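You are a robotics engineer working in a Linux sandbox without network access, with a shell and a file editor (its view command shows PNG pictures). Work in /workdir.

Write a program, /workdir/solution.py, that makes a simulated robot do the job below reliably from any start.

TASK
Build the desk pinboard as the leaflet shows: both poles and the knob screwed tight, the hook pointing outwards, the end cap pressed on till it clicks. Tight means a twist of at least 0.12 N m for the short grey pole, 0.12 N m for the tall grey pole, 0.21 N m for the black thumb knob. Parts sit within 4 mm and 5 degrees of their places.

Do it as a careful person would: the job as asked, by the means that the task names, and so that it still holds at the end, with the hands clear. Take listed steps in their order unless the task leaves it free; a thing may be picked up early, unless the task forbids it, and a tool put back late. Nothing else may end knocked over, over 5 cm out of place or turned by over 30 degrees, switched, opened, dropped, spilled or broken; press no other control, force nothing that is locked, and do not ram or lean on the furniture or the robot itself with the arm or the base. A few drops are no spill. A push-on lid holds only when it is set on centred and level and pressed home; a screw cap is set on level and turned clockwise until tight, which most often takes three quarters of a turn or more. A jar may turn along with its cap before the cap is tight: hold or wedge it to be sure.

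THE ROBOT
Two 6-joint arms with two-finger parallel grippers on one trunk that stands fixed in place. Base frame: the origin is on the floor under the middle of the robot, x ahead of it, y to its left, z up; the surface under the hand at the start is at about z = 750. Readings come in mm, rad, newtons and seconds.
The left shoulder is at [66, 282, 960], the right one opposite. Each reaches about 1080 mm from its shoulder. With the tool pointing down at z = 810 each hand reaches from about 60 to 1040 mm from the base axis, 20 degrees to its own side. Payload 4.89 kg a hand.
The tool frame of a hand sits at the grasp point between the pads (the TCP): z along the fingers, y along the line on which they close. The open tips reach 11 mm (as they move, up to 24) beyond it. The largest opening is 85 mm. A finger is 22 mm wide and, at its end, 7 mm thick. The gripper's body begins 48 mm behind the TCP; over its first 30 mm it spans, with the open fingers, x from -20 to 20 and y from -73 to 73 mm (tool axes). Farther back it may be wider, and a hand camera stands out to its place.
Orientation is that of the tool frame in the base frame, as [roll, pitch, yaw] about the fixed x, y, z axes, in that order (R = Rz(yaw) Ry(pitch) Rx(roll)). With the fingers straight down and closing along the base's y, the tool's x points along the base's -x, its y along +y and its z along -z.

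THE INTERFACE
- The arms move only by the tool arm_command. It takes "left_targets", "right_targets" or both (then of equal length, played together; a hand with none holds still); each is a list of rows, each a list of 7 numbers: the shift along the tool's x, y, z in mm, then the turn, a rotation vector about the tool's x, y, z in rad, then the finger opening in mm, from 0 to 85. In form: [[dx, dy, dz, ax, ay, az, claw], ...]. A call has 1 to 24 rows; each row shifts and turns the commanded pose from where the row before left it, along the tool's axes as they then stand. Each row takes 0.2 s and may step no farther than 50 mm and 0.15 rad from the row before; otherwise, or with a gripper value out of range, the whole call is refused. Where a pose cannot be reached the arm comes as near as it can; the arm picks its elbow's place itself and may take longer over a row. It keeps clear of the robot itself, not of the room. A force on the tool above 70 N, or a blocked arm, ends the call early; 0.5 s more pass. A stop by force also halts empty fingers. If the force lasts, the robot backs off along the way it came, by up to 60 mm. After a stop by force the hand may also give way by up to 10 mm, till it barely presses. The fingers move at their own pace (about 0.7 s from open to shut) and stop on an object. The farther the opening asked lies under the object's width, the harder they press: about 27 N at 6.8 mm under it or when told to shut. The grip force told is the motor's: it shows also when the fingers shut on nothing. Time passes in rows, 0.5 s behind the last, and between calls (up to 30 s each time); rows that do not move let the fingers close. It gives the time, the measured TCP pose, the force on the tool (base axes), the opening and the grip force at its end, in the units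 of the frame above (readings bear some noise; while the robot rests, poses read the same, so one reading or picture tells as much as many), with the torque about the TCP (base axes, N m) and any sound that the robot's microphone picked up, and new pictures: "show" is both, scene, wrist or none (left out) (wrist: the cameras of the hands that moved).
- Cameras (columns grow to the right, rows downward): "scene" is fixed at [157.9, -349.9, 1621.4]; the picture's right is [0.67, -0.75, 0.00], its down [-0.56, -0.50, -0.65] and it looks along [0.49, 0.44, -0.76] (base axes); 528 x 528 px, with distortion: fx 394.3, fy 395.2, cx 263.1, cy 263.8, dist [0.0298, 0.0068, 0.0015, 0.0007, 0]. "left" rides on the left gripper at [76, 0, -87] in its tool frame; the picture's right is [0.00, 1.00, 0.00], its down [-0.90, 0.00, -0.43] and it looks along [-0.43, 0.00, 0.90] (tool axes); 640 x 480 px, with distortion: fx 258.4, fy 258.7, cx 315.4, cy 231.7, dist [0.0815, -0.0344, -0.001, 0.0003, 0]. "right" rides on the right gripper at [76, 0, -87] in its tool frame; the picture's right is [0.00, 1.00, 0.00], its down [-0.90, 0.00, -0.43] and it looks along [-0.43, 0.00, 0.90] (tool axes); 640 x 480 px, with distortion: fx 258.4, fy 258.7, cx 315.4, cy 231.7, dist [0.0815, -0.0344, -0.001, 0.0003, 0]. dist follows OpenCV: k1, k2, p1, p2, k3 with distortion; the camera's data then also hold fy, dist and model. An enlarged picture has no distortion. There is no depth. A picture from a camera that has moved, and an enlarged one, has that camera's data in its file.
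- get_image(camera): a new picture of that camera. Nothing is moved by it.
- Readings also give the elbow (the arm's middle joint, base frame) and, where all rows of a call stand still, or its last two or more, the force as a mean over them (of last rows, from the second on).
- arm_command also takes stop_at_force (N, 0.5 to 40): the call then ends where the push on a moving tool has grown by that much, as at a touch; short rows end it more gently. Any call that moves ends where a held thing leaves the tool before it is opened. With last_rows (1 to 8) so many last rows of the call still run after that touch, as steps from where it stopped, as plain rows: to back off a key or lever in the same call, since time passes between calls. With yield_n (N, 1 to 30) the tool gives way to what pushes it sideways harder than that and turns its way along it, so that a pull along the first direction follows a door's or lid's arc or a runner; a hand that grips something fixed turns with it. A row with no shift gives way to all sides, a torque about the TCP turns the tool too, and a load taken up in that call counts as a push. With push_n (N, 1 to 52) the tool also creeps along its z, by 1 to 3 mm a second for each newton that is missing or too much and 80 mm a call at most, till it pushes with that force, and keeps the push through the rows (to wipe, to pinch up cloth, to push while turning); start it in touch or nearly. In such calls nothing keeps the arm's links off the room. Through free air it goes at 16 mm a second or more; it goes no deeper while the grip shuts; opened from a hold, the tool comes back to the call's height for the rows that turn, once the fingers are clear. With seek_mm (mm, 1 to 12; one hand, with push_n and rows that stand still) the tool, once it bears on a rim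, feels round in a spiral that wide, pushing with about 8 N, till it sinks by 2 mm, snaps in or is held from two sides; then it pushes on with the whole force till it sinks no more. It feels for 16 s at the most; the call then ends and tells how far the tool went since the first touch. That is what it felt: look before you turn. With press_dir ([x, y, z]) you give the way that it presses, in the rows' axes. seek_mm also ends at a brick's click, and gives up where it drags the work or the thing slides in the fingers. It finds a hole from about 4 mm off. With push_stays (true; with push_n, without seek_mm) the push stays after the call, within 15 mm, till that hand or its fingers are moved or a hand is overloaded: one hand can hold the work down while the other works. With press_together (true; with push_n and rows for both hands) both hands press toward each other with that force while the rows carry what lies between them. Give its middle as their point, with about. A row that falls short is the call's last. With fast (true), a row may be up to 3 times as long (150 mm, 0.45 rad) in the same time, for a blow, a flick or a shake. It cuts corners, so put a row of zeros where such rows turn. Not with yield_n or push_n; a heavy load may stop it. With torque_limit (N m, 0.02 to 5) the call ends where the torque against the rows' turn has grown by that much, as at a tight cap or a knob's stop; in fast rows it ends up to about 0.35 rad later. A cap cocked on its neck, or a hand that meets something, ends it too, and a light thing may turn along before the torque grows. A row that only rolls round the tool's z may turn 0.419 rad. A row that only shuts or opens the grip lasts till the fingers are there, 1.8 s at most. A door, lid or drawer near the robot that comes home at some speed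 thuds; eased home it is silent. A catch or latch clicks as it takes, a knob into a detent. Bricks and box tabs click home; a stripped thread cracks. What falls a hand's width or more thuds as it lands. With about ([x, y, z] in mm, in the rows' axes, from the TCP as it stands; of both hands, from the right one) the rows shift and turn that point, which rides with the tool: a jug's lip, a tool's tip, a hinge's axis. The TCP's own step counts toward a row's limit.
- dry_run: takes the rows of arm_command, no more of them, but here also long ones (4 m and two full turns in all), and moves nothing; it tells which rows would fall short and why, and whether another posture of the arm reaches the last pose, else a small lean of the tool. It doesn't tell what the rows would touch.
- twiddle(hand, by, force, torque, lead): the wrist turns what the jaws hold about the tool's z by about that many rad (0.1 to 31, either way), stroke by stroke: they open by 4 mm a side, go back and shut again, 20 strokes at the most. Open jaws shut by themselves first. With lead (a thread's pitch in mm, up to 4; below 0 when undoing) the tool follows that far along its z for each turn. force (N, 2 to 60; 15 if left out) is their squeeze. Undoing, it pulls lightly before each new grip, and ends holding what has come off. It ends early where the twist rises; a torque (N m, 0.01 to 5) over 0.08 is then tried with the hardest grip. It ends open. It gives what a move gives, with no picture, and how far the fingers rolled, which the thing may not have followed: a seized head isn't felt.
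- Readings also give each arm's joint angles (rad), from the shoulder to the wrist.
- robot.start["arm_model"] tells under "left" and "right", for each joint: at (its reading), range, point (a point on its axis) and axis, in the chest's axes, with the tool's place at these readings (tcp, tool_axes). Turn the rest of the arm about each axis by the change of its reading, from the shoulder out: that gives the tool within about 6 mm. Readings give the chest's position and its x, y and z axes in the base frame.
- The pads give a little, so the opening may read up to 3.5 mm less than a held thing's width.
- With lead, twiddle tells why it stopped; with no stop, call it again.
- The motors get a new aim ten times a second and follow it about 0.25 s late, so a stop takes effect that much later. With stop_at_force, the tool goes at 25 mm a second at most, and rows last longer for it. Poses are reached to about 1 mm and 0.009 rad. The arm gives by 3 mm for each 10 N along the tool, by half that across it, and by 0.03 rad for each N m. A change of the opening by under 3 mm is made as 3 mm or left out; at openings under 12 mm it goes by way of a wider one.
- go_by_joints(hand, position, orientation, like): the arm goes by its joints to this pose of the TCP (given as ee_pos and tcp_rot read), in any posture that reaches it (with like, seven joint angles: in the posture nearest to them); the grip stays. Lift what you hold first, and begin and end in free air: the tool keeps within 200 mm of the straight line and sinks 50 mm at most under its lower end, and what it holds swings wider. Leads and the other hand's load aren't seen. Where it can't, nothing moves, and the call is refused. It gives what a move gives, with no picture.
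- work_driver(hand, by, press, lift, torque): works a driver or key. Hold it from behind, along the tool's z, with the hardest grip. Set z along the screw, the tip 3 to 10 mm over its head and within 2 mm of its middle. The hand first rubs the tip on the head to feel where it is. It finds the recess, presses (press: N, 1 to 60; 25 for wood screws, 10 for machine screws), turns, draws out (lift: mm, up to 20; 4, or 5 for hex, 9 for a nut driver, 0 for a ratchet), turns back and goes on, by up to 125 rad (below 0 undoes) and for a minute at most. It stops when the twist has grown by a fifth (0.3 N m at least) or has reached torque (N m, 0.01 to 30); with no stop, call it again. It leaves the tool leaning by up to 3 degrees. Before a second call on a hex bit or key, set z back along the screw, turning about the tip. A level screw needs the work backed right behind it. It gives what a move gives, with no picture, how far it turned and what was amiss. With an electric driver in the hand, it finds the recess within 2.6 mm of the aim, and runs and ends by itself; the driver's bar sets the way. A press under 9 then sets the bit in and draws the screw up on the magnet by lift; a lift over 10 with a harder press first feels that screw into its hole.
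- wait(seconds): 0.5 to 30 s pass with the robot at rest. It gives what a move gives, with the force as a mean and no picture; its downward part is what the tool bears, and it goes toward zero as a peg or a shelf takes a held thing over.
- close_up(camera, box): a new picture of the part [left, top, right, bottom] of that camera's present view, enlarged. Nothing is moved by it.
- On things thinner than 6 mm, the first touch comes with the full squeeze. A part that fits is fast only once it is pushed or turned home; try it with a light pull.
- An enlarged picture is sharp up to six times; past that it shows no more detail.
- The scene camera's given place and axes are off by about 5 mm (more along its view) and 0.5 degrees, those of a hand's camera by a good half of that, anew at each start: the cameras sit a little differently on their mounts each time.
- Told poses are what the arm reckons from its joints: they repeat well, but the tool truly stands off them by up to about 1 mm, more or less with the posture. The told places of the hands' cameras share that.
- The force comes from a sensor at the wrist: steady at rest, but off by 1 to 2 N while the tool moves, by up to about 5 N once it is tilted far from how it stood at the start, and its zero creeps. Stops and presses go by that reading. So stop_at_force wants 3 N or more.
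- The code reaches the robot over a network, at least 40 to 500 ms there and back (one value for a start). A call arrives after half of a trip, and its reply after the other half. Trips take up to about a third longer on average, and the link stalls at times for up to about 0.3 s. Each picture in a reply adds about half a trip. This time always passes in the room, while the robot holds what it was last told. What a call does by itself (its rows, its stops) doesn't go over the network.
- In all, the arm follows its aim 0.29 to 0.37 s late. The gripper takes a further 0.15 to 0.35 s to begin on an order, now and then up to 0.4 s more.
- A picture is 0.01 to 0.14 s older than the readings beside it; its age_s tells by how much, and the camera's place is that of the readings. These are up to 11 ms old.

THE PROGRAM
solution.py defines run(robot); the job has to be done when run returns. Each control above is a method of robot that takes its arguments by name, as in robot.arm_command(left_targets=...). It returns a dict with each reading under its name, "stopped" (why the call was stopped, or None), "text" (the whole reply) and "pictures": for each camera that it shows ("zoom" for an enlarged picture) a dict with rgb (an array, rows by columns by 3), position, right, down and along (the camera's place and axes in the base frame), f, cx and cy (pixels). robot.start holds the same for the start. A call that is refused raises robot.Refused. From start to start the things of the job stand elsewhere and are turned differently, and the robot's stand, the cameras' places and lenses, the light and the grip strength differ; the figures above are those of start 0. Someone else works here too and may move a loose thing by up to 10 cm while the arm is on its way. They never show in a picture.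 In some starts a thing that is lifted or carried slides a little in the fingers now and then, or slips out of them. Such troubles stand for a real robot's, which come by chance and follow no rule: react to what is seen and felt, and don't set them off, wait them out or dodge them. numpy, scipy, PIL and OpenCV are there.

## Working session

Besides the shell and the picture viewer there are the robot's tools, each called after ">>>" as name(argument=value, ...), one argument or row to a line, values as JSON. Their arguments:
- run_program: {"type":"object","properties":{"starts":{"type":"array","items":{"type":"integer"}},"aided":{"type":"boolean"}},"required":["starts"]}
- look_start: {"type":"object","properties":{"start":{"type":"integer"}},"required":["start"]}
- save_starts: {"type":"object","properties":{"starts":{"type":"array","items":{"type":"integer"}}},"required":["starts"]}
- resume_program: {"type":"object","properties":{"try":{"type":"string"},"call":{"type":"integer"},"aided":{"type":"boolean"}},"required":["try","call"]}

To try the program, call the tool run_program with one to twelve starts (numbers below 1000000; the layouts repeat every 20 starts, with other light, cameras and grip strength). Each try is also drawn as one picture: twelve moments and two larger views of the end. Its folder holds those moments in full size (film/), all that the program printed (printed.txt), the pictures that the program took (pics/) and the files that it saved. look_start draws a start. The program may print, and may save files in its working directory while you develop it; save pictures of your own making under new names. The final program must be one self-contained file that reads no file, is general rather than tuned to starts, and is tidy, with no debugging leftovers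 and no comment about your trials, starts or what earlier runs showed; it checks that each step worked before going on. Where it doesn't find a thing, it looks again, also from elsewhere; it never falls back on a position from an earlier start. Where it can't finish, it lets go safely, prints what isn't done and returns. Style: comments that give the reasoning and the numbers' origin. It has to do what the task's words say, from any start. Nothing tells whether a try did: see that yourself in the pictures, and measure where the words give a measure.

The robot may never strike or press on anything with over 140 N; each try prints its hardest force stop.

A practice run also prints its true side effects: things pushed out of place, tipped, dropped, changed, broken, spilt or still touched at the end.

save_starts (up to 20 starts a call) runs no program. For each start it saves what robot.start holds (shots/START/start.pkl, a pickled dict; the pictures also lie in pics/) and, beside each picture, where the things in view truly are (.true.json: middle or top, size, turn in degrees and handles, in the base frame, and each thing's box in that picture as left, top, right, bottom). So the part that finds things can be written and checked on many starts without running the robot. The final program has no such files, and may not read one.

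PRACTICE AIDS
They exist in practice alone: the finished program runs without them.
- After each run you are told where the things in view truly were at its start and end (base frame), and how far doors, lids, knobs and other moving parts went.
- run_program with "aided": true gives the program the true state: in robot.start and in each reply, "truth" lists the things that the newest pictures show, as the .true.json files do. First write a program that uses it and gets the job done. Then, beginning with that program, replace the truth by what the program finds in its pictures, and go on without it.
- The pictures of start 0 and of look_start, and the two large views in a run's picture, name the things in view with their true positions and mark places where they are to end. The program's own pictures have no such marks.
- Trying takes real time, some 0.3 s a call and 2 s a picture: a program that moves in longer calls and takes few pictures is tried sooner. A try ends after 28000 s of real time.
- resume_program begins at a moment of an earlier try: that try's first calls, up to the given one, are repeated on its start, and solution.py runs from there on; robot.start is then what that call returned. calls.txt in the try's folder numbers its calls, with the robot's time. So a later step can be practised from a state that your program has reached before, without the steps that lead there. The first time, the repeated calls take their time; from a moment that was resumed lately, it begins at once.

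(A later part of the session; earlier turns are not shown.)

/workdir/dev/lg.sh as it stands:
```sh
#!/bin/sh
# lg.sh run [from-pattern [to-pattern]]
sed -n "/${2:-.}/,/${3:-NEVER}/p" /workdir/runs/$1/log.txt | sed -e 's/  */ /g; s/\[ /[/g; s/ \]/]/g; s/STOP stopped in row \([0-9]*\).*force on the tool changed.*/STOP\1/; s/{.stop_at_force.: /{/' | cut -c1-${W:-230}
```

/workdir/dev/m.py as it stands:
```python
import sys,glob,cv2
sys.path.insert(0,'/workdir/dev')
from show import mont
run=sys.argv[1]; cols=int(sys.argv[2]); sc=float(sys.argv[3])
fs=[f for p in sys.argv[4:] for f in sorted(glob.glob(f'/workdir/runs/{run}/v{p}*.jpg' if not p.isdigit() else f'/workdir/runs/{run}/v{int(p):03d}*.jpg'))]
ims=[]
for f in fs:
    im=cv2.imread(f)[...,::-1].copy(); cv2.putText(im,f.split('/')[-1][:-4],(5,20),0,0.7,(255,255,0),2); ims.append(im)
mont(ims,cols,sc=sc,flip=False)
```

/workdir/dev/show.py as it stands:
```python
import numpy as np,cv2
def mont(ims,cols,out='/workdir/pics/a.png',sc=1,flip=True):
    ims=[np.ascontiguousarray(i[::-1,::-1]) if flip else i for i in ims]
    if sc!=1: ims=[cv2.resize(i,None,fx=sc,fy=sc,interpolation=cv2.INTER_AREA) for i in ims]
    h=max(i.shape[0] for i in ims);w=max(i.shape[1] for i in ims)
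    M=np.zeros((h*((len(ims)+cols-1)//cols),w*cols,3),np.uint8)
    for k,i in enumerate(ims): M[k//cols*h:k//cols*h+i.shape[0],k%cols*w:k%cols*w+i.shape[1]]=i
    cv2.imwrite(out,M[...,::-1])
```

```bash
cd /workdir; W=200 dev/lg.sh 019_start9 "===== panel" | head -70
```

```text
===== panel
 choose panel: left Hold(x=50, y=0, floor=88, width=12, heading=0) lean 0 roll -1.29 (0.6s)
 fit v55 panel_loose [817.02 331.46 756.16] r[-0.01 -0.07 81.07] sup 0.90 n79 shift [0.02 1.46 0.16] r[0.03 -0.05 0.07]
 [shut] t548 p[825.2 381. 869.1] F[-0.5 0.1 0.2] T[-0.1 -0.02 0.02] w9.1 
 lookouts right [array([-220.4 , -59.06, 124.65]), array([59.06, -220.4 , 124.65])] (0.7s)
 fit v56 panel_see_board [681.63 45.85 749.91] r[-0.06 0.01 -88.41] sup 0.78 n588 shift [0.89 0.6 -0.01] r[-0.03 0.05 0.59]
 fit v58 panel_see_board [680.18 47.93 748.61] r[-0.05 -0.06 -88.41] sup 0.81 n961 shift [-0.76 2.82 -1.22] r[-0.07 -0.01 0.59]
 fit v60 panel_sight [683.25 45.25 979.63] r[-0.21 -0.38 -89.69] sup 0.84 n1152 shift [0.4 0.14 -0.17] r[0.15 -0.28 1.15]
 SIGHT rel [0.18 0.95 211.63] r[0.11 -0.38 -0.69]
 fit v64 panel_see_board [680.17 47.94 748.64] r[-0.05 -0.07 -88.41] sup 0.81 n961 shift [-0.79 2.82 -1.19] r[-0.07 -0.01 0.59]
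 fit v66 panel_see_board [681.56 45.88 749.97] r[-0.04 0.01 -88.41] sup 0.78 n582 shift [0.78 0.58 0.01] r[-0.02 0.04 0.59]
 fit v68 panel_sight [681.73 45.57 979.8] r[0.11 0.08 -88.68] sup 0.85 n1144 shift [0.16 -0.23 -0.13] r[-0.03 0.1 -0.5]
 SIGHT rel [-0.18 -0.57 211.8] r[0.02 0.13 0.32]
 w [-0.08 -0.57 211.3] F[-0.6 1.3 -1.6] T[-0.26 -0.08 0.]
 w [0.24 -0.77 185.9] F[-0.4 1. -1.5] T[-0.22 -0.05 0.]
 w [-0.18 -0.67 184.9] F[0.3 2.6 0.6] T[-0.21 -0.05 0.04]
 w [-0.25 -0.56 184.5] F[0. 3.1 2.] T[-0.27 -0.05 0.02]
 fit v72 panel_see_board [681.38 45.81 750.13] r[-0.04 -0. -88.44] sup 0.81 n483 shift [0.49 0.54 0.2] r[-0.03 0.03 0.56]
 fit v74 panel_see_board [680.36 47.64 748.63] r[-0.05 -0.08 -88.41] sup 0.82 n880 shift [-0.65 2.57 -1.17] r[-0.09 -0.02 0.58]
 fit v76 panel_sight [681.72 41.6 961.11] r[-1.83 -1.73 -88.68] sup 0.86 n1262 shift [0.97 0.32 0.25] r[0.14 -2.4 0.02]
 SIGHT rel [3.8 -0.64 193.11] r[-0.09 -2.28 0.3]
 fit v80 panel_see_board [680.36 47.55 748.61] r[-0.02 -0.06 -88.41] sup 0.82 n855 shift [-0.64 2.36 -1.27] r[-0.05 -0.02 0.59]
 fit v82 panel_see_board [681.68 45.9 749.83] r[-0.06 -0.02 -88.46] sup 0.84 n454 shift [0.73 0.7 -0.05] r[-0.05 0.02 0.54]
 fit v84 panel_sight [682.14 45.09 961.32] r[0.06 -0.17 -89.16] sup 0.84 n1329 shift [-0.19 -0.07 -0.21] r[-0.03 0.03 -0.06]
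 SIGHT rel [0.31 -0.16 193.32] r[0.15 -0.07 -0.16]
 w [0.42 -0.29 193.42] F[0. 1. -1.7] T[-0.21 0. 0.01]
 w [0.13 0.52 185.62] F[0.3 1.2 -1.2] T[-0.23 0.05 0.01]
 w [0.03 0.85 184.52] F[0.3 1.2 -0.9] T[-0.19 -0.01 0.02]
 w [0.03 0.52 183.92] F[0.1 2.6 2.1] T[-0.3 0.02 0.]
 fit v88 panel_see_board [681.67 45.89 749.89] r[-0.07 0.01 -88.44] sup 0.84 n490 shift [0.88 0.64 -0.02] r[-0.04 0.05 0.56]
 fit v90 panel_see_board [680.3 47.56 748.75] r[-0.06 -0.08 -88.39] sup 0.82 n886 shift [-0.6 2.5 -1.04] r[-0.09 -0.01 0.61]
 fit v92 panel_sight [682.68 42.18 961.52] r[-1.65 -1.97 -89.17] sup 0.86 n1267 shift [1.23 -0. 0.03] r[-0.14 -2.24 0.01]
 SIGHT rel [3.24 0.33 193.52] r[0.19 -2.31 -0.18]
 fit v96 panel_see_board [680.35 47.44 748.72] r[-0.03 -0.05 -88.39] sup 0.82 n859 shift [-0.55 2.26 -1.15] r[-0.06 -0.01 0.61]
 fit v98 panel_see_board [681.67 45.83 750.1] r[-0.05 -0.02 -88.47] sup 0.84 n459 shift [0.71 0.62 0.21] r[-0.05 0.02 0.53]
 fit v100 panel_sight [682.8 44.65 961.54] r[-0.15 -0.21 -89.18] sup 0.84 n1330 shift [-0.03 -0.11 -0.2] r[-0.11 -0.15 0.]
 SIGHT rel [0.77 0.49 193.54] r[0.03 -0.23 -0.18]
 w [0.67 0.5 193.54] F[-0.1 0.9 -1.3] T[-0.22 -0.02 0.]
 w [0.6 1.14 185.74] F[0. 0.2 -0.7] T[-0.16 0.06 0.]
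 w [0.7 0.99 184.54] F[0.2 1.2 -0.5] T[-0.07 0.04 0.]
 w [0.4 0.73 184.03] F[0.1 2.4 2.1] T[-0.17 0.03 0.]
 fit v104 panel_see_board [681.66 45.86 750.09] r[-0.07 0.01 -88.44] sup 0.84 n496 shift [0.85 0.62 0.18] r[-0.04 0.05 0.56]
 fit v106 panel_see_board [680.55 47.48 748.79] r[-0.05 -0.08 -88.43] sup 0.83 n888 shift [-0.46 2.41 -1.] r[-0.09 -0.02 0.57]
 fit v108 panel_sight [683.19 41.72 961.74] r[-1.65 -1.85 -89.16] sup 0.86 n1269 shift [0.84 0. 0.1] r[0.07 -2.01 -0.01]
 SIGHT rel [3.7 0.83 193.74] r[0.11 -2.24 -0.17]
 fit v112 panel_see_board [680.49 47.57 748.69] r[-0.05 -0.06 -88.43] sup 0.82 n867 shift [-0.49 2.44 -1.15] r[-0.07 -0.01 0.57]
 fit v114 panel_see_board [681.7 45.88 750.01] r[-0.04 0. -88.42] sup 0.84 n463 shift [0.86 0.6 0.07] r[-0.02 0.03 0.58]
 fit v116 panel_sight [681.92 45.61 961.98] r[0.11 -0.16 -89.18] sup 0.83 n1323 shift [-0.21 -0.43 -0.49] r[0.03 -0.09 -0.]
 SIGHT rel [-0.21 -0.37 193.98] r[0.17 -0.03 -0.18]
 w [0.1 -0.18 194.08] F[-0.6 0.7 -1.2] T[-0.2 -0.09 -0.03]
 w [0.32 -0.28 186.17] F[0.2 0.8 -1.1] T[-0.23 -0.04 0.02]
 w [0.22 -0.08 184.67] F[0.4 1.7 0.] T[-0.22 0.03 0.02]
 w [-0.2 -0.08 184.28] F[0.7 3. 1.5] T[-0.21 -0.02 0.05]
 w [-0.25 -0.06 183.57] F[0. 3.4 4.3] T[-0.34 -0.01 0.02]
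 fit v120 panel_see_board [681.7 45.84 750.] r[-0.05 0. -88.43] sup 0.83 n498 shift [0.87 0.59 0.08] r[-0.03 0.03 0.57]
 fit v122 panel_see_board [680.71 47.37 749.04] r[-0.06 -0.07 -88.45] sup 0.82 n882 shift [-0.32 2.29 -0.76] r[-0.08 -0.01 0.55]
 fit v124 panel_sight [682.26 41.47 961.41] r[-2.1 -2.11 -89.16] sup 0.86 n1267 shift [1.16 0.35 0.46] r[0.21 -2.66 0.02]
 SIGHT rel [3.94 -0.1 193.41] r[-0.02 -2.69 -0.18]
 fit v128 panel_see_board [680.67 47.34 748.97] r[-0.02 -0.03 -88.43] sup 0.82 n828 shift [-0.32 2.08 -0.94] r[-0.03 -0.01 0.57]
 fit v130 panel_see_board [681.55 45.59 750.07] r[-0.08 -0.02 -88.47] sup 0.85 n450 shift [0.64 0.43 0.21] r[-0.06 0.04 0.53]
 fit v132 panel_sight [682.98 43.89 961.65] r[0.32 -0.32 -89.14] sup 0.84 n1334 shift [0.51 -0.39 -0.63] r[-0.32 0.16 -0.11]
 SIGHT rel [1.52 0.66 193.65] r[0.41 -0. -0.14]
 w [0.88 0.74 194.12] F[-0.1 0.8 -1.5] T[-0.2 -0.01 -0.01]
 w [0.98 0.71 186.42] F[-0.2 1. -0.2] T[-0.23 -0.02 -0.01]
 w [0.9 0.72 186.11] F[-0.5 2.5 3.2] T[-0.27 -0.01 -0.03]
 fit v136 panel_see_board [681.59 45.64 750.04] r[-0.06 -0. -88.46] sup 0.84 n482 shift [0.71 0.41 0.14] r[-0.04 0.04 0.54]
 fit v138 panel_see_board [680.5 47.4 748.97] r[-0.02 -0.07 -88.42] sup 0.82 n872 shift [-0.54 2.22 -0.9] r[-0.05 -0.03 0.58]
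 fit v140 panel_sight [683.08 42.04 961.99] r[-0.53 -1.26 -89.17] sup 0.83 n1323 shift [0.37 0.34 0.05] r[0.22 -1.32 0.13]
 SIGHT rel [3.38 0.72 193.99] r[0.46 -1.15 -0.17]
 fit v144 panel_see_board [680.43 47.68 748.84] r[-0.02 -0.05 -88.43] sup 0.81 n870 shift [-0.59 2.47 -1.05] r[-0.04 -0.02 0.57]
```

```bash
cd /workdir; W=200 dev/lg.sh 019_start0 "===== tall" | grep -v "see_board" | head -50; W=200 dev/lg.sh 019_start13 | tail -8
```

```text
===== tall pole
 choose tall pole: right Hold(x=0, y=0, floor=158, width=16, heading=0) lean 0 roll 0.10 (0.1s)
 fit v21 tallpole_loose [660.87 -328.7 755.95] r[-0.1 0.01 -10.] sup 0.71 n371 shift [0.87 -0.7 -0.05] r[-0.09 0.02 -0.]
 [shut] t279 p[661. -328.5 938.3] F[-0.1 -0.1 0.5] T[0.04 -0.04 0.01] w16.0 
 [right n6 {} miss4.9] t280 p[660.4 -328.7 988.3] F[-0.4 -0.1 -1.6] T[0.03 -0.05 -0.01] w5.5 rel [168.61 -34.31 37.95] r[-0.08 -0.06 79.] STOP stopped in row 5 (right hand): the held thing left the to
 lookouts left [array([-59.06, 220.4 , 124.65]), array([-220.4 , -59.06, 124.65])] (0.6s)
 fit v26 tallpole_sight [690.64 -156.99 808.89] r[-0.21 -0.3 15.68] sup 0.74 n444 shift [1.57 3.49 -2.44] r[0.26 -0.33 -0.]
 SIGHT rel [-2.6 -0.97 40.89] r[0.07 -0.41 104.68]
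 w [-3.1 -0.96 40.9] F[-1.2 6.5 0.1] T[0.13 -0.09 0.01]
 [right n13 {6} miss28.0] t297 p[692.3 -159.9 988.8] F[0. 5.2 0.2] T[0.07 -0.14 0.] w5.5 rel [-3.61 -0.85 40.91] r[0.46 -0.13 104.68] STOP3
 fit v34 tallpole_sight [691.58 -159.78 811.71] r[0.48 -0.23 15.74] sup 0.77 n411 shift [0.18 -2.31 0.01] r[-0.45 0.03 0.]
 SIGHT rel [0.2 -0.07 43.71] r[0.58 0.19 104.74]
 fit v42 tallpole_sight [691.24 -160.42 812.59] r[0.27 0.15 16.19] sup 0.78 n406 shift [0.22 -1.71 -0.17] r[-0.08 -0.05 0.]
 SIGHT rel [0.84 -0.43 44.59] r[0.1 0.34 105.19]
 w [0.15 0.38 44.69] F[-0.7 -0.6 -0.7] T[0.09 -0.12 0.]
 [right n14 {6} miss28.5] t315 p[694.5 -159.4 989.2] F[-0.5 0.1 0.9] T[0.01 -0.14 0.01] w5.5 rel [-0.05 0.39 41.49] r[0.1 0.34 105.19] STOP5
 fit v50 tallpole_sight [691.24 -159.22 812.86] r[-0.02 0.45 16.19] sup 0.74 n414 shift [-0.09 1.36 -0.66] r[0.25 0.34 0.]
 SIGHT rel [-0.36 -0.4 44.86] r[-0.39 0.35 105.19]
 w [-0.29 0.82 44.17] F[-0.4 -0.1 -1.] T[0.02 -0.04 0.01]
 [right n14 {6} miss29.1] t325 p[696.4 -159.4 989.1] F[-0.1 0.2 0.5] T[0.01 -0.1 0.] w5.5 rel [-0.33 1.19 42.06] r[-0.39 0.35 105.19] STOP3
 fit v58 tallpole_sight [691.29 -159.57 812.66] r[0.14 0.72 16.19] sup 0.76 n407 shift [0.03 0.08 0.02] r[-0.2 0.24 0.]
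 SIGHT rel [-0.01 -0.36 44.66] r[-0.47 0.71 105.19]
 fit v66 tallpole_sight [691.4 -158.89 812.11] r[-0.02 -0.03 16.19] sup 0.76 n409 shift [0.01 -0.08 0.61] r[0.08 -0.09 0.]
 SIGHT rel [-0.68 -0.24 44.11] r[0.01 -0.04 105.19]
 w [-0.48 -0.24 44.31] F[-0.2 -0.1 -0.5] T[0.03 -0.06 0.]
 [right n14 {6} miss28.3] t342 p[693.8 -159.4 989.] F[-0.3 0.2 0.5] T[0.03 -0.14 0.02] w5.5 rel [-0.67 0.41 41.3] r[0.12 -0.12 105.19] STOP4
 fit v74 tallpole_sight [691.41 -159.08 811.31] r[-0.2 0.18 16.19] sup 0.77 n407 shift [-0.53 0.44 0.61] r[0.15 0.24 -0.]
 SIGHT rel [-0.49 -0.23 43.31] r[-0.31 -0.01 105.19]
 w [0.61 0.19 42.8] F[0.2 0.3 -1.4] T[0.04 0. 0.]
 [right n14 {6} miss27.7] t352 p[693.9 -160.4 989.] F[-0.3 0.2 0.5] T[0.05 -0.14 0.01] w5.5 rel [0.42 0.3 40.7] r[-0.21 -0.09 105.19] STOP4
 fit v82 tallpole_sight [691.28 -159.48 811.11] r[0.18 0.29 16.2] sup 0.79 n413 shift [-0.07 -0.66 0.31] r[-0.38 0.05 0.]
 SIGHT rel [-0.1 -0.37 43.11] r[-0.09 0.38 105.2]
 w [-0.78 0.74 42.81] F[0. -0.4 -1.2] T[0.07 -0.02 0.]
 [right n14 {6} miss27.5] t363 p[694.7 -159.6 989.1] F[-0.4 -0.3 0.4] T[0.08 -0.15 0.] w5.5 rel [-0.88 0.89 40.5] r[0.02 0.3 105.2] STOP4
 fit v90 tallpole_sight [691.29 -159.31 811.73] r[-0.04 0.56 16.19] sup 0.76 n416 shift [-0.12 0.12 -0.62] r[0.17 0.3 -0.]
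 SIGHT rel [-0.27 -0.36 43.73] r[-0.48 0.43 105.19]
 fit v98 tallpole_sight [690.84 -159.34 811.64] r[0.24 -0.22 16.2] sup 0.77 n406 shift [0.69 -0.05 0.46] r[0.02 -0.29 -0.]
 SIGHT rel [-0.25 -0.81 43.64] r[0.38 0.02 105.2]
 w [-0.15 -0.91 43.44] F[-0.2 -0.1 -1.2] T[0.04 -0.06 -0.01]
 [right n14 {6} miss27.5] t380 p[692.2 -160.4 989.] F[-0.4 0.1 1.3] T[0.06 -0.15 0.] w5.5 rel [-0.4 -0.84 40.54] r[0.43 -0.02 105.2] STOP4
 fit v106 tallpole_sight [690.81 -159.36 811.85] r[0.12 -0.15 16.19] sup 0.77 n408 shift [-0.45 0.28 -0.7] r[0.11 0.09 0.]
 SIGHT rel [-0.23 -0.84 43.85] r[0.22 -0.02 105.19]
 w [0.4 0.91 43.65] F[-0.8 0.3 -0.8] T[0.02 -0.08 -0.01]
 [right n14 {6} miss28.3] t391 p[694.9 -160.8 989.] F[0. -0.3 0.6] T[0.12 -0.09 0.] w5.5 rel [0.07 2.03 41.25] r[0.27 -0.06 105.19] STOP4
 fit v114 tallpole_sight [691.63 -159.36 812.81] r[0.41 0.36 16.2] sup 0.76 n403 shift [-0.13 0.02 -0.94] r[-0.35 0.46 0.]
 SIGHT rel [-0.22 -0.02 44.81] r[0.05 0.62 105.2]
 fit v122 tallpole_sight [691.32 -159.14 813.33] r[-0.11 0.08 16.19] sup 0.77 n401 shift [-0.03 0.1 0.16] r[0.08 -0.03 -0.]
 SIGHT rel [-0.44 -0.32 45.33] r[-0.16 -0.03 105.19]
 w [-1.43 0.49 45.33] F[-0.2 -0.4 -0.5] T[0.07 -0.03 0.]
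 [right n14 {6} miss29.1] t408 p[693.4 -158.9 989.1] F[-0.1 0.2 1.3] T[0.04 -0.08 0.] w5.5 rel [-1.23 0.23 42.13] r[-0.05 -0.11 105.19] STOP4
 fit v1 ledge_loose [601.91 46.84 750.16] r[0.02 -0.07 -89.06] sup 0.89 n484 shift [-0.01 1.53 0.16] r[0. -0. 0.13]
 [shut] t56 p[563.5 46.4 777.7] F[-0.7 0.8 -0.1] T[-0.26 -0.09 -0.02] w48.1 
 lookouts right [array([-381.46, -102.21, 215.74]), array([136.28, -508.61, 287.66])] (0.5s)
 fit v2 ledge_see_board [724.14 66.89 748.78] r[-0.19 0.11 -88.96] sup 0.74 n485 shift [1.84 -1.49 -1.32] r[-0.05 0.19 0.04]
 [right n21 {} miss72.8] t70 p[452.5 120. 1091.9] F[-0.6 -1.1 -1.3] T[0.12 -0.2 0.14] w85.3 ['right hand out of reach, approached as far as the arm can: row 18 (row 18: the arm would meet the other ar
SETBACK the right arm stopped on its way: it fell short
SEARCH ledge
 truth {'name': 'pen ledge', 'centre': [697.0, 67.0, 816.0], 'size': [300.0, 82.0, 20.0], 'yaw': -89.0, 'tilt': 0, 'foot_top_z': [806.0, 826.0]}
```

```bash
cd /workdir; for s in 9 10; do echo S$s; W=200 dev/lg.sh 019_start$s "===== panel" | grep -E "^ w |SIGHT|STOP" | cut -c1-90 | awk '/SIGHT/{s=$0; next} {if(s!=""){print s; s=""} print}' | grep -v " 19[0-9]\.[0-9]*\] F" | head -60; done
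```

```text
S9
 SIGHT rel [-0.18 -0.57 211.8] r[0.02 0.13 0.32]
 w [-0.08 -0.57 211.3] F[-0.6 1.3 -1.6] T[-0.26 -0.08 0.]
 w [0.24 -0.77 185.9] F[-0.4 1. -1.5] T[-0.22 -0.05 0.]
 w [-0.18 -0.67 184.9] F[0.3 2.6 0.6] T[-0.21 -0.05 0.04]
 w [-0.25 -0.56 184.5] F[0. 3.1 2.] T[-0.27 -0.05 0.02]
 SIGHT rel [0.31 -0.16 193.32] r[0.15 -0.07 -0.16]
 w [0.13 0.52 185.62] F[0.3 1.2 -1.2] T[-0.23 0.05 0.01]
 w [0.03 0.85 184.52] F[0.3 1.2 -0.9] T[-0.19 -0.01 0.02]
 w [0.03 0.52 183.92] F[0.1 2.6 2.1] T[-0.3 0.02 0.]
 SIGHT rel [0.77 0.49 193.54] r[0.03 -0.23 -0.18]
 w [0.6 1.14 185.74] F[0. 0.2 -0.7] T[-0.16 0.06 0.]
 w [0.7 0.99 184.54] F[0.2 1.2 -0.5] T[-0.07 0.04 0.]
 w [0.4 0.73 184.03] F[0.1 2.4 2.1] T[-0.17 0.03 0.]
 SIGHT rel [-0.21 -0.37 193.98] r[0.17 -0.03 -0.18]
 w [0.32 -0.28 186.17] F[0.2 0.8 -1.1] T[-0.23 -0.04 0.02]
 w [0.22 -0.08 184.67] F[0.4 1.7 0.] T[-0.22 0.03 0.02]
 w [-0.2 -0.08 184.28] F[0.7 3. 1.5] T[-0.21 -0.02 0.05]
 w [-0.25 -0.06 183.57] F[0. 3.4 4.3] T[-0.34 -0.01 0.02]
 SIGHT rel [1.52 0.66 193.65] r[0.41 -0. -0.14]
 w [0.98 0.71 186.42] F[-0.2 1. -0.2] T[-0.23 -0.02 -0.01]
 w [0.9 0.72 186.11] F[-0.5 2.5 3.2] T[-0.27 -0.01 -0.03]
 SIGHT rel [-0.17 1.62 193.95] r[0.25 0.01 -0.13]
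 w [-0.07 0.48 186.14] F[-0.4 0. -0.4] T[-0.22 0.01 -0.02]
 w [-0.38 0.69 184.55] F[-0.3 0.4 -0.5] T[-0.12 0. -0.02]
 w [-0.68 0.69 184.05] F[-0.2 2.4 2.3] T[-0.2 -0.01 -0.01]
 SIGHT rel [0.72 0.04 192.79] r[0.3 -0.22 -0.16]
 w [0.43 -0.35 186.33] F[-0.3 0.1 -0.6] T[-0.13 -0.08 0.]
 w [0.43 -0.05 184.93] F[0.3 0.4 -0.1] T[-0.17 -0.08 0.01]
 w [-0.06 -0.39 184.02] F[0.2 1.5 1.8] T[-0.2 -0.17 0.05]
 w [-0.57 -0.27 183.38] F[0.3 3.8 4.3] T[-0.22 -0.25 0.07]
 SIGHT rel [1.25 1.5 193.51] r[0.47 -0.03 -0.11]
 w [0.77 1.29 186.2] F[-1.1 0.8 0.7] T[-0.23 -0.01 -0.07]
 w [0.65 0.9 185.61] F[-1.3 2.8 4.4] T[-0.15 0.05 -0.08]
 SIGHT rel [-1.33 -0.36 193.56] r[0.18 -0. -0.09]
 w [-0.99 0.18 185.49] F[-0.3 0.1 0.5] T[-0.22 -0.18 0.]
 w [-1. 0.47 184.35] F[-0.2 0.3 0.] T[-0.18 -0.13 -0.01]
 w [-1. 0.57 183.45] F[0.2 1. 1.4] T[-0.17 -0.07 0.02]
 w [-1.02 0.42 182.81] F[-0.6 3.2 4.8] T[-0.15 -0.22 -0.01]
 SIGHT rel [2.19 -0.02 193.02] r[0.17 -0.01 -0.05]
 w [1.29 0.02 186.22] F[-0.6 1.7 1.5] T[-0.13 -0.2 -0.03]
 w [1.31 0.13 185.9] F[-1.3 2.4 4.3] T[-0.28 -0.22 -0.08]
 SIGHT rel [0.2 1.96 194.04] r[0.35 -0.12 0.01]
 w [0.41 1.64 186.98] F[-0.3 1.9 2.3] T[-0.28 -0.13 -0.01]
 w [0.65 1.69 186.34] F[-0.8 3. 5.2] T[-0.44 -0.13 -0.05]
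 SIGHT rel [-0.09 -1.49 195.61] r[0.08 -0.14 -0.06]
 w [0.04 -0.96 186.19] F[-0.1 0.2 0.6] T[-0.17 -0.15 -0.01]
 w [0.25 -0.5 184.99] F[-0.2 0.5 1.4] T[-0.22 -0.16 -0.01]
 w [-0.16 -0.99 184.54] F[0.2 2.1 4.4] T[-0.28 -0.19 0.03]
S10
 SIGHT rel [-0.05 0.47 212.39] r[0.1 -0.23 -0.37]
 w [-0.19 1.18 212.69] F[0.3 -0.4 -1.4] T[0.13 0.05 -0.02]
 w [-0.03 0.66 186.29] F[0.5 0.3 -1.3] T[0.02 0.09 0.]
 w [0.17 0.7 184.99] F[1. -0.4 -0.5] T[0.15 0.12 -0.02]
 w [-0.1 1.12 183.99] F[0.4 -2.3 1.3] T[0.19 0.09 -0.01]
 w [-0.59 1.02 183.24] F[0.1 -3.2 2.7] T[0.17 0.05 0.01]
 SIGHT rel [0.7 0.33 193.9] r[0.05 -0.38 -0.31]
 w [-0.27 0.81 186.2] F[0.2 -0.2 -1.1] T[0.11 0.03 0.02]
 w [-0.03 0.68 184.59] F[0.4 -0.4 0.1] T[0.18 0.01 -0.02]
 w [-0.12 1.02 183.79] F[0. -0.5 1.6] T[0.21 0. 0.]
 SIGHT rel [0.54 0.13 194.06] r[0.08 -0.24 -0.28]
 w [0.56 0.99 186.11] F[0.1 -0.9 -1.2] T[0.23 0.06 0.02]
 w [0.47 1.25 185.21] F[0.1 -1.5 1.1] T[0.17 0.09 0.04]
 SIGHT rel [1.52 0.02 193.79] r[-0.47 -0.26 -0.21]
 w [0.48 0.71 185.79] F[0.3 0.3 -1.4] T[0.02 0.06 0.]
 w [-0.05 1.41 184.95] F[1.3 -0.2 -0.1] T[0.1 0.05 -0.05]
 w [0.07 1.41 184.04] F[1.6 -0.7 0.1] T[0.12 -0.02 -0.1]
 w [-0.98 1.24 183.05] F[1.4 -2.9 2.8] T[0.25 -0.03 -0.09]
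 SIGHT rel [-0.42 0.76 194.31] r[-0.09 -0.17 -0.27]
 w [-1.23 1. 186.27] F[-0.1 -0.8 -0.7] T[0.28 0.08 0.02]
 w [-1.39 0.46 184.88] F[-0.2 -1.1 -1.3] T[0.27 0.03 0.03]
 w [-1.85 1.14 183.98] F[0. -2. 1.6] T[0.18 0.07 0.02]
 SIGHT rel [1.16 -0.82 193.72] r[-0.43 -0.09 -0.21]
 w [1.03 0.3 186.21] F[0.2 -1. -1.1] T[0.2 0.04 0.02]
 w [0.85 0.22 185.51] F[0.6 -2.5 1.] T[0.13 0.12 0.03]
 w [0.27 0.33 184.71] F[1. -3.1 3.8] T[0.17 0.11 -0.01]
 SIGHT rel [0.21 1.04 192.42] r[0.06 -0.04 -0.22]
 w [0.53 2.04 187.2] F[0.3 -1.8 0.8] T[0.24 0.06 -0.04]
 w [0.67 1.87 186.53] F[-0.5 -2.6 3.8] T[0.43 0.05 0.03]
 SIGHT rel [0.65 1.67 195.88] r[0.08 -0.11 -0.26]
 w [-0.11 -0.42 186.06] F[0.3 -0.3 -1.] T[0.14 0.16 0.02]
 w [0.32 -0.21 184.8] F[0. -0.6 -1.] T[0.13 0.14 0.02]
 w [-0.47 0.14 183.81] F[-0.5 -1.7 0.6] T[0.1 0.01 0.03]
 w [-1.24 0.71 182.87] F[0.3 -3.3 1.6] T[0.08 0.18 0.04]
 SIGHT rel [1.35 0.57 193.66] r[0.02 -0.18 -0.26]
 w [1.35 0.57 186.06] F[0.5 -0.7 -1.7] T[0.11 0.04 -0.02]
 w [1.28 0.63 185.45] F[0.6 -1.7 2.3] T[0.16 0.09 -0.01]
 SIGHT rel [-1.2 1.02 194.61] r[-0.07 -0.09 -0.28]
 w [-1.21 0.94 186.31] F[1. 0.1 -2.1] T[0.01 0.08 -0.06]
 w [-1.22 1.54 185.04] F[1.4 -0.1 -0.5] T[0.19 0.02 -0.09]
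 w [-1.12 1.51 184.04] F[1.4 -1.2 -0.4] T[0.25 -0.04 -0.09]
 w [-1.74 1.69 182.65] F[0.7 -3.1 2.] T[0.17 -0.04 -0.07]
 SIGHT rel [0.91 -1.44 192.94] r[-0.19 -0.3 -0.34]
 w [1.09 -0.52 186.39] F[0.9 -1.7 0.] T[0.2 0.12 -0.06]
 w [1.13 -0.64 185.92] F[0.7 -1.9 2.3] T[0.29 0.11 -0.04]
 SIGHT rel [1.67 1.57 195.65] r[-0.19 -0.42 -0.35]
 w [0.95 2.39 186.31] F[0.5 0.2 -0.8] T[0.19 0.13 -0.03]
 w [0.97 2.37 186.16] F[0.9 -1.2 2.] T[0.25 0.15 -0.04]
```

```bash
cd /workdir; python3 dev/m.py 019_start9 2 1.0 84 86 85 87
```

```text
(no output)
```

View /workdir/pics/a.png

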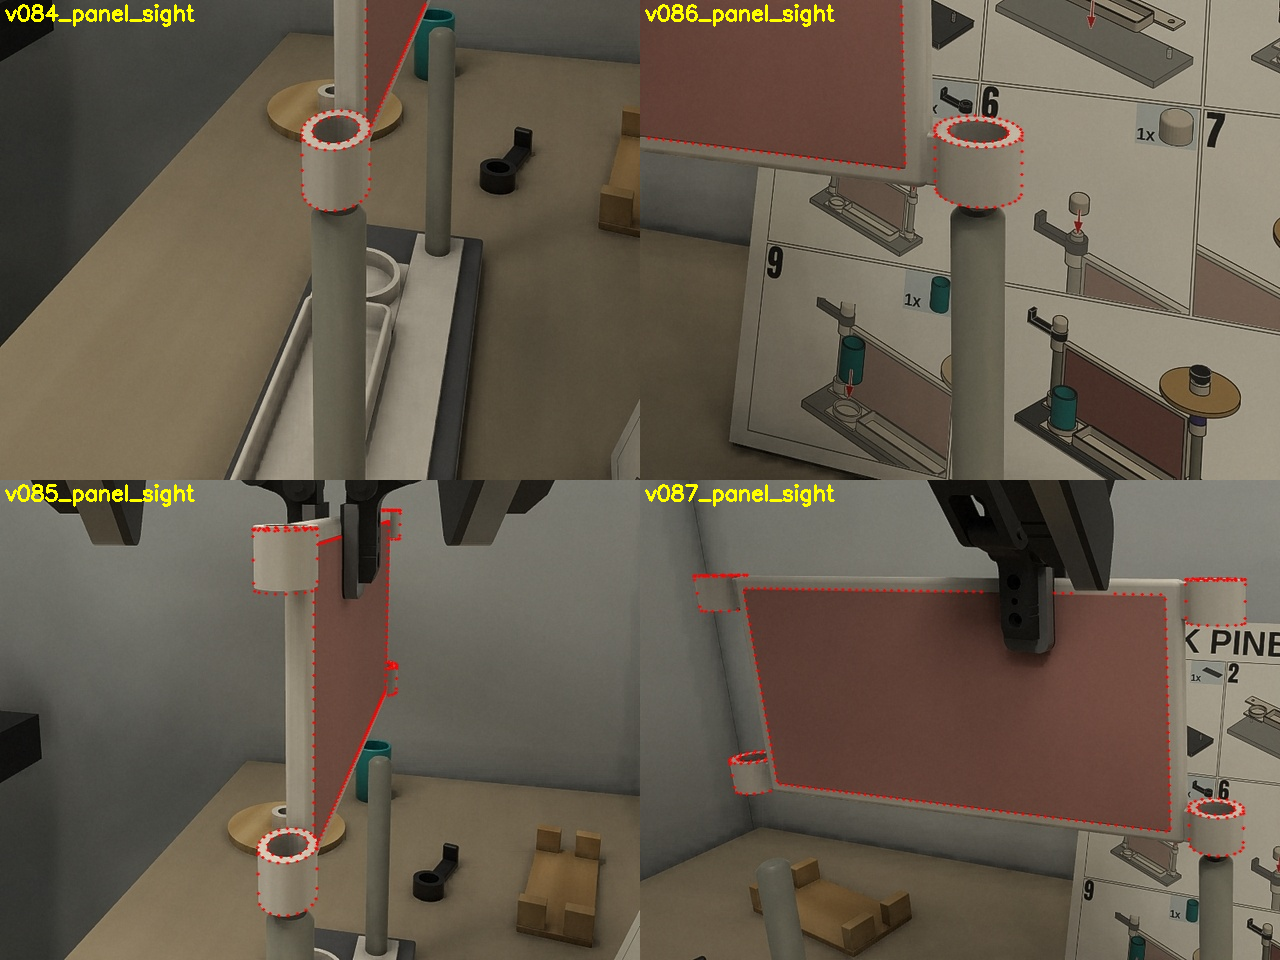

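```bash
cd /workdir; ls runs; cat dev/e4.py; for r in runs/01[4-8]*; do echo $r; wc -l $r/log.txt; done
```

```text
002_start12
003_start12
004_start12
005_start0
005_start1
005_start2
005_start3
005_start4
005_start5
005_start6
005_start7
005_start8
005_start9
006_start12
007_start9
008_start9
009_start9
010_start13
010_start8
010_start9
011_start9
012_start0
012_start13
012_start4
012_start9
013_start0
013_start13
013_start4
013_start9
014_start13
014_start4
014_start9
015_start13
015_start5
015_start9
016_start13
017_start13
018_start13
018_start14
018_start5
018_start9
019_start0
019_start10
019_start13
019_start9

def run(robot):
    S=robot.start
    log(S.keys())
    class R:
        start=dict(S)
        def __getattr__(s,n): return getattr(robot,n)
    r=R()
    r.start['arm_model']={'left':{'point':[[66,282,0]]},'right':{'point':[[66,-282,0]]}}
    r.start['pictures']={h:robot.get_image(camera=h)['pictures'][h] for h in('left','right')}
    r.start['chest position']=[0,0,960]
    L,Rr=Arm(r,'left'),Arm(r,'right'); L.opening=0; L.touching=True
    top=np.array([725.5,-66.5,955.5])
    def look(tag):
        v=Rr.look(near(top+[0,0,8],18),4); snap(tag,v); return v
    def w(tag):
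        f=L.weigh(); log(tag,L.pose[:3,3],f[0],f[1],L.width)
    # right camera level with the ring, from the right front
    ax=unit(np.array([0.25,0.55,-0.8])); 
    Rr.move(frame((480,-330,1180),Rr.aim[:3,:3]))
    Rr.move(frame((600,-250,1040),turn(z=0.95)@turn(y=-0.6)@DOWN))
    w('free')
    L.move(shifted(L.aim,(0.5,0.3,-22)),5); w('189.6'); look('189')
    for k in range(6):
        c=L.aim
        L.follow([shifted(c,(1.2*math.cos(i*math.pi/4),1.2*math.sin(i*math.pi/4),-i/8)) for i in range(1,17)]+[raised(c,-2)]*2)
        w(f'{189.6-2*(k+1)}'); look(f'd{k}')
    L.lift(-8,2); w('plain'); look('plain')
runs/014_start13
113 runs/014_start13/log.txt
runs/014_start4
24 runs/014_start4/log.txt
runs/014_start9
159 runs/014_start9/log.txt
runs/015_start13
73 runs/015_start13/log.txt
runs/015_start5
72 runs/015_start5/log.txt
runs/015_start9
77 runs/015_start9/log.txt
runs/016_start13
10 runs/016_start13/log.txt
runs/017_start13
10 runs/017_start13/log.txt
runs/018_start13
51 runs/018_start13/log.txt
runs/018_start14
66 runs/018_start14/log.txt
runs/018_start5
64 runs/018_start5/log.txt
runs/018_start9
70 runs/018_start9/log.txt
```

```bash
cd /workdir; cat runs/016_start13/log.txt | cut -c1-200; cat runs/017_start13/log.txt | cut -c1-200; python3 dev/m.py 017_start13 4 0.5 0; cp pics/a.png pics/b.png; python3 dev/m.py 016_start13 4 0.5 00; cp pics/a.png pics/b.png;  python3 dev/m.py 017_start13 4 0.5 00
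```

```text
dict_keys(['stopped', 'text', 't', 'left_ee_pos', 'left_tcp_rot', 'left_ft_force', 'left_mean force', 'left_ft_torque', 'left_gripper_width', 'left_gripper_force', 'left_joint angles', 'left_elbow', '
free [ 721.1   69.2 1094.4] [-0.2  0.5 -1. ] [-0.04 -0.01  0.03] 9.3
191.6 [ 721.3   69.  1074.6] [ 0.1  0.6 -0.9] [-0.06  0.03  0.03] 9.3
190.1 [ 721.3   69.  1073.3] [ 0.   0.3 -1. ] [-0.06  0.01  0.03] 9.3
188.6 [ 721.5   68.9 1071.5] [ 0.2  0.4 -0.8] [-0.06  0.05  0.02] 9.3
187.1 [ 721.5   68.9 1070. ] [-0.5  0.7 -0.2] [-0.1  -0.03  0.04] 9.3
185.6 [ 721.5   69.1 1069.2] [ 0.3  0.7 -0.1] [-0.14 -0.04  0.09] 9.3
184.1 [ 721.7   69.1 1067.7] [0.2 1.6 0. ] [-0.27 -0.06  0.11] 9.3
loose [ 721.3   69.5 1066.9] [-0.2  0.5  0.6] [-0.05 -0.01  0.05] 11.9
loose [ 721.3   69.5 1066.8] [-0.2  0.4  0.6] [-0.04 -0.02  0.06] 11.6
dict_keys(['stopped', 'text', 't', 'left_ee_pos', 'left_tcp_rot', 'left_ft_force', 'left_mean force', 'left_ft_torque', 'left_gripper_width', 'left_gripper_force', 'left_joint angles', 'left_elbow', '
free [ 721.1   69.5 1094.4] [-0.2  0.5 -1.2] [-0.06  0.    0.02] 9.3
189.6 [ 721.8   69.7 1072.6] [ 0.   0.4 -1.2] [-0.04  0.02  0.03] 9.3
187.6 [ 721.9   69.6 1070.9] [ 0.2  0.8 -1.2] [-0.12  0.04  0.01] 9.3
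185.6 [ 721.4   69.1 1069.1] [-0.1  0.8 -1.2] [-0.08 -0.04  0.04] 9.3
183.6 [ 722.1   69.6 1067.7] [-0.2  0.9 -1.1] [-0.11 -0.1   0.07] 9.3
181.6 [ 721.7   69.4 1066.5] [-0.2  1.4 -0.1] [-0.1  -0.07  0.06] 8.7
179.6 [ 721.6   69.6 1065.1] [0.7 1.2 0.2] [-0.24 -0.05  0.12] 8.7
177.6 [ 722.1   69.1 1063.4] [0.1 1.1 1. ] [-0.36  0.04  0.04] 9.3
plain [ 722.    71.4 1059.2] [-0.4  6.6  8. ] [-0.73  0.08 -0.03] 9.3Traceback (most recent call last):
  File "/workdir/dev/m.py", line 9, in <module>
    mont(ims,cols,sc=sc,flip=False)
    ~~~~^^^^^^^^^^^^^^^^^^^^^^^^^^^
  File "/workdir/dev/show.py", line 5, in mont
    h=max(i.shape[0] for i in ims);w=max(i.shape[1] for i in ims)
ValueError: max() iterable argument is empty
Traceback (most recent call last):
  File "/workdir/dev/m.py", line 9, in <module>
    mont(ims,cols,sc=sc,flip=False)
    ~~~~^^^^^^^^^^^^^^^^^^^^^^^^^^^
  File "/workdir/dev/show.py", line 5, in mont
    h=max(i.shape[0] for i in ims);w=max(i.shape[1] for i in ims)
ValueError: max() iterable argument is empty
Traceback (most recent call last):
  File "/workdir/dev/m.py", line 9, in <module>
    mont(ims,cols,sc=sc,flip=False)
    ~~~~^^^^^^^^^^^^^^^^^^^^^^^^^^^
  File "/workdir/dev/show.py", line 5, in mont
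    h=max(i.shape[0] for i in ims);w=max(i.shape[1] for i in ims)
ValueError: max() iterable argument is empty
```

View /workdir/pics/a.png

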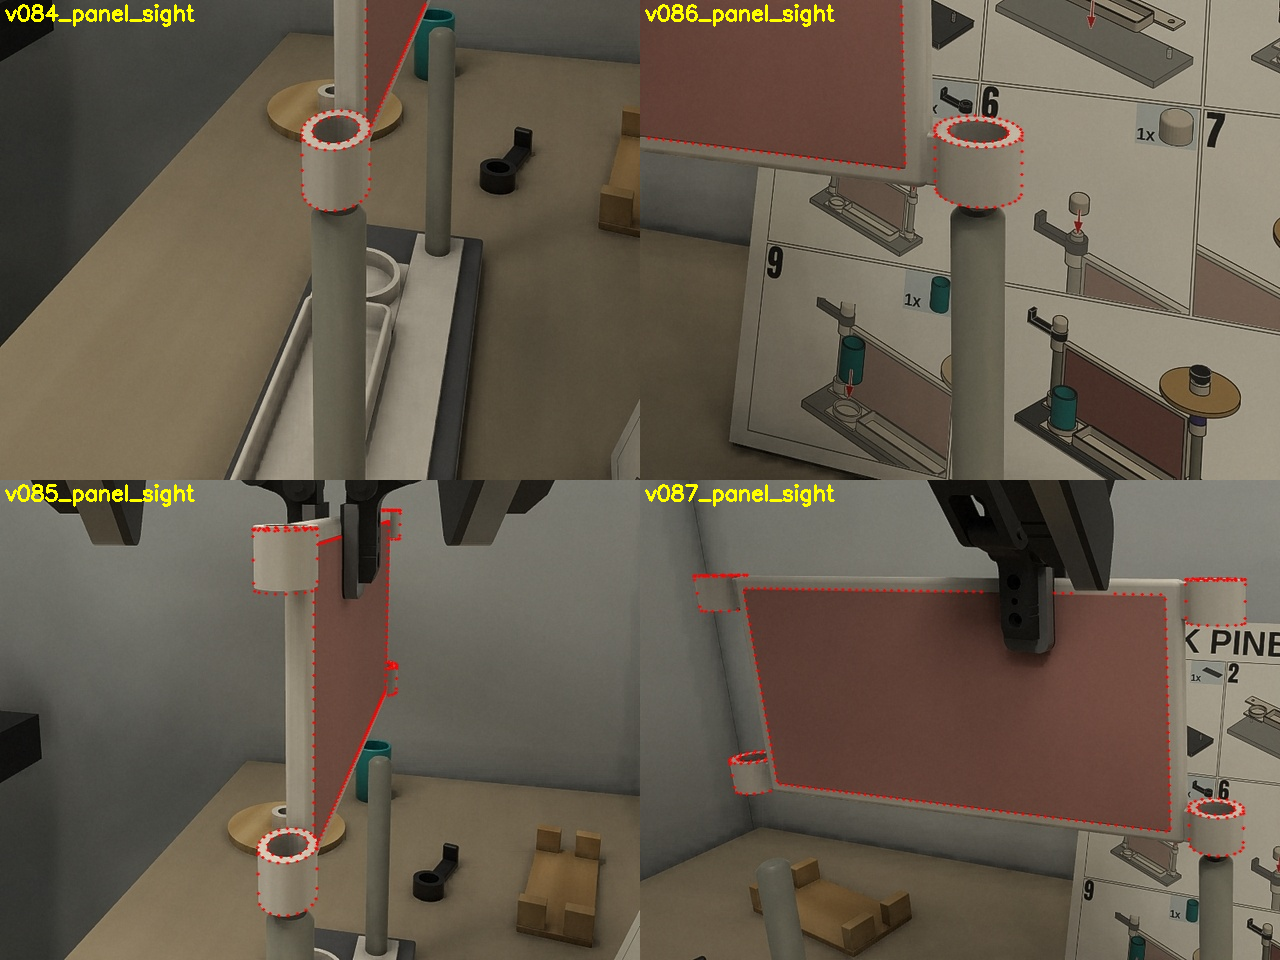

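```bash
cd /workdir; ls runs/016_start13 runs/017_start13; python3 dev/m.py 016_start13 4 0.5 '*' ; cp pics/a.png pics/b.png;  python3 dev/m.py 017_start13 4 0.5 '*'; python3 -c "
import cv2,numpy as np
a=cv2.imread('pics/a.png');b=cv2.imread('pics/b.png');cv2.imwrite('pics/a.png',np.vstack([b,a]))"
```

```text
runs/016_start13:
calls.txt
film
film.png
log.txt
pics
printed.txt
solution.py
v001_hover.jpg
v002_191.jpg
v003_d0.jpg
v004_d1.jpg
v005_d2.jpg
v006_d3.jpg
v007_d4.jpg
v008_loose.jpg
v009_loose2.jpg

runs/017_start13:
calls.txt
film
film.png
log.txt
pics
printed.txt
solution.py
v001_189.jpg
v002_d0.jpg
v003_d1.jpg
v004_d2.jpg
v005_d3.jpg
v006_d4.jpg
v007_d5.jpg
v008_plain.jpg
```

View /workdir/pics/a.png

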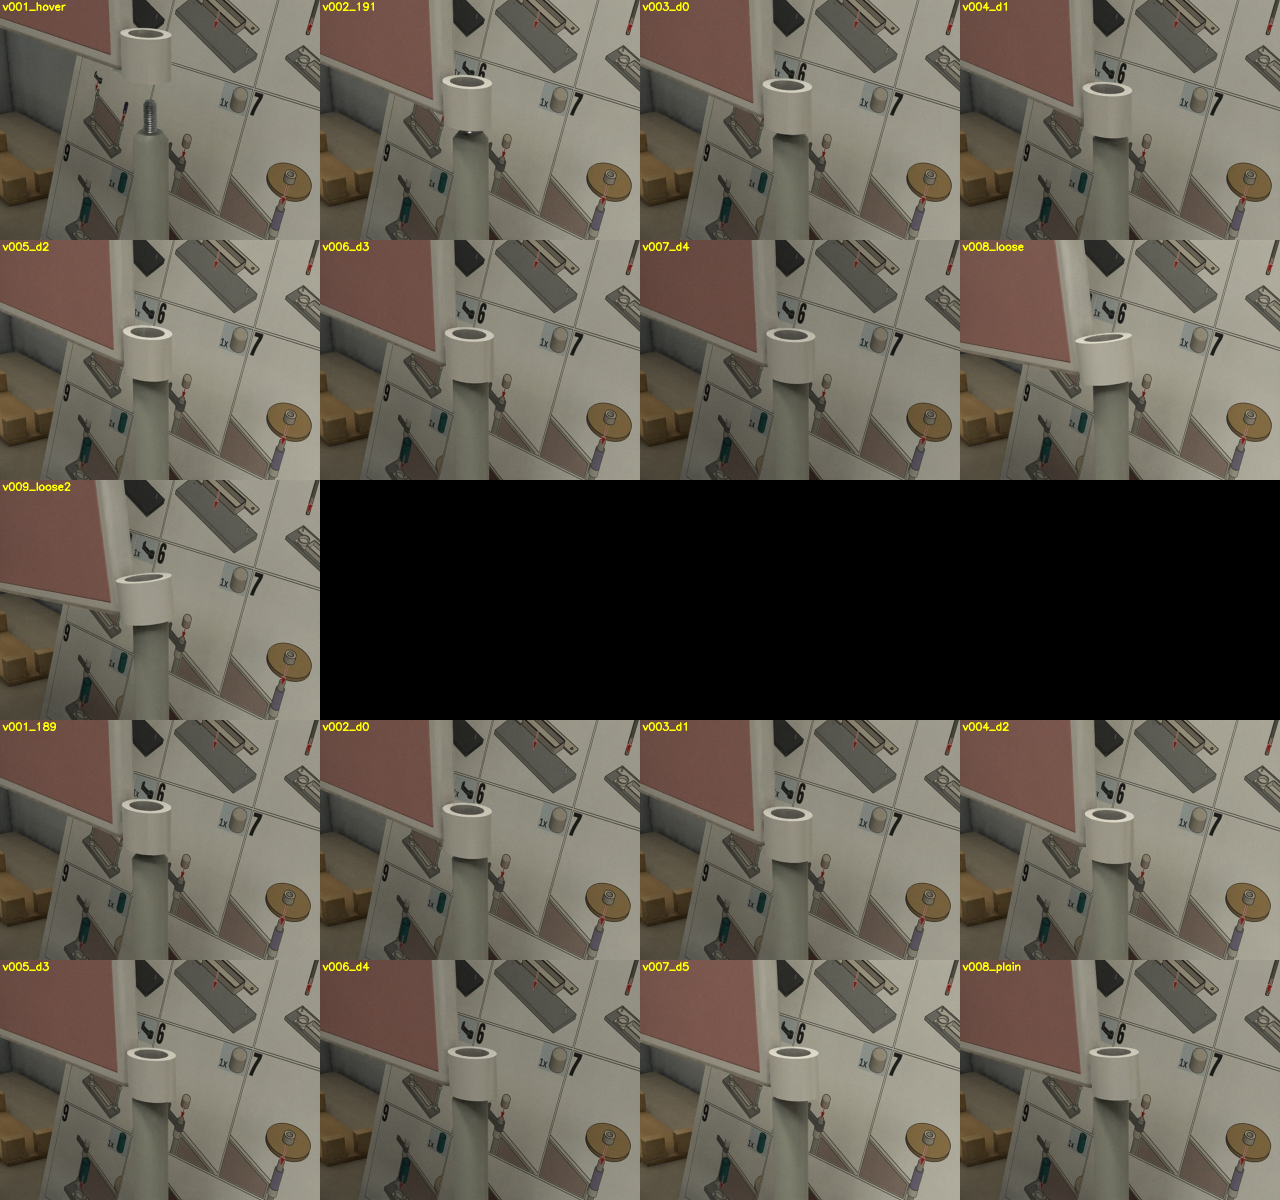

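```bash
cd /workdir; head -3 runs/019_start9/calls.txt | cut -c1-200; grep -n "wait" runs/019_start9/calls.txt | sed -n 10,30p | cut -c1-120; grep -E "^cal" runs/019_start9/log.txt; grep -c . runs/019_start9/calls.txt; ls runs/019_start9 | grep -v "^[vf][0-9]"
```

```text
1 2.0 s arm_command
2 2.4 s get_image
3 5.4 s arm_command
102:102 196.6 s wait
137:137 379.0 s wait
140:140 385.2 s wait
142:142 388.0 s wait
144:144 390.8 s wait
146:146 393.5 s wait
183:183 585.7 s wait
186:186 591.8 s wait
188:188 594.5 s wait
190:190 597.4 s wait
208:208 622.6 s wait
211:211 627.5 s wait
213:213 630.3 s wait
215:215 633.1 s wait
233:233 658.0 s wait
236:236 662.6 s wait
238:238 665.3 s wait
240:240 668.1 s wait
258:258 693.1 s wait
261:261 697.8 s wait
263:263 700.5 s wait
cal left [-3.13  4.31  0.05] r[-0.04  0.06 -0.1 ] [543.   31.5 750. ] r[  0.    -0.07 -90.31] 0.3335755157388661
cal right [ 1.24 -1.56  3.04] r[ 0.17 -0.01  0.03] [542.92  30.24 750.  ] r[  0.01  -0.11 -90.37] 0.2914969752798416
476
calls.txt
film
film.png
log.txt
pics
printed.txt
solution.py
```

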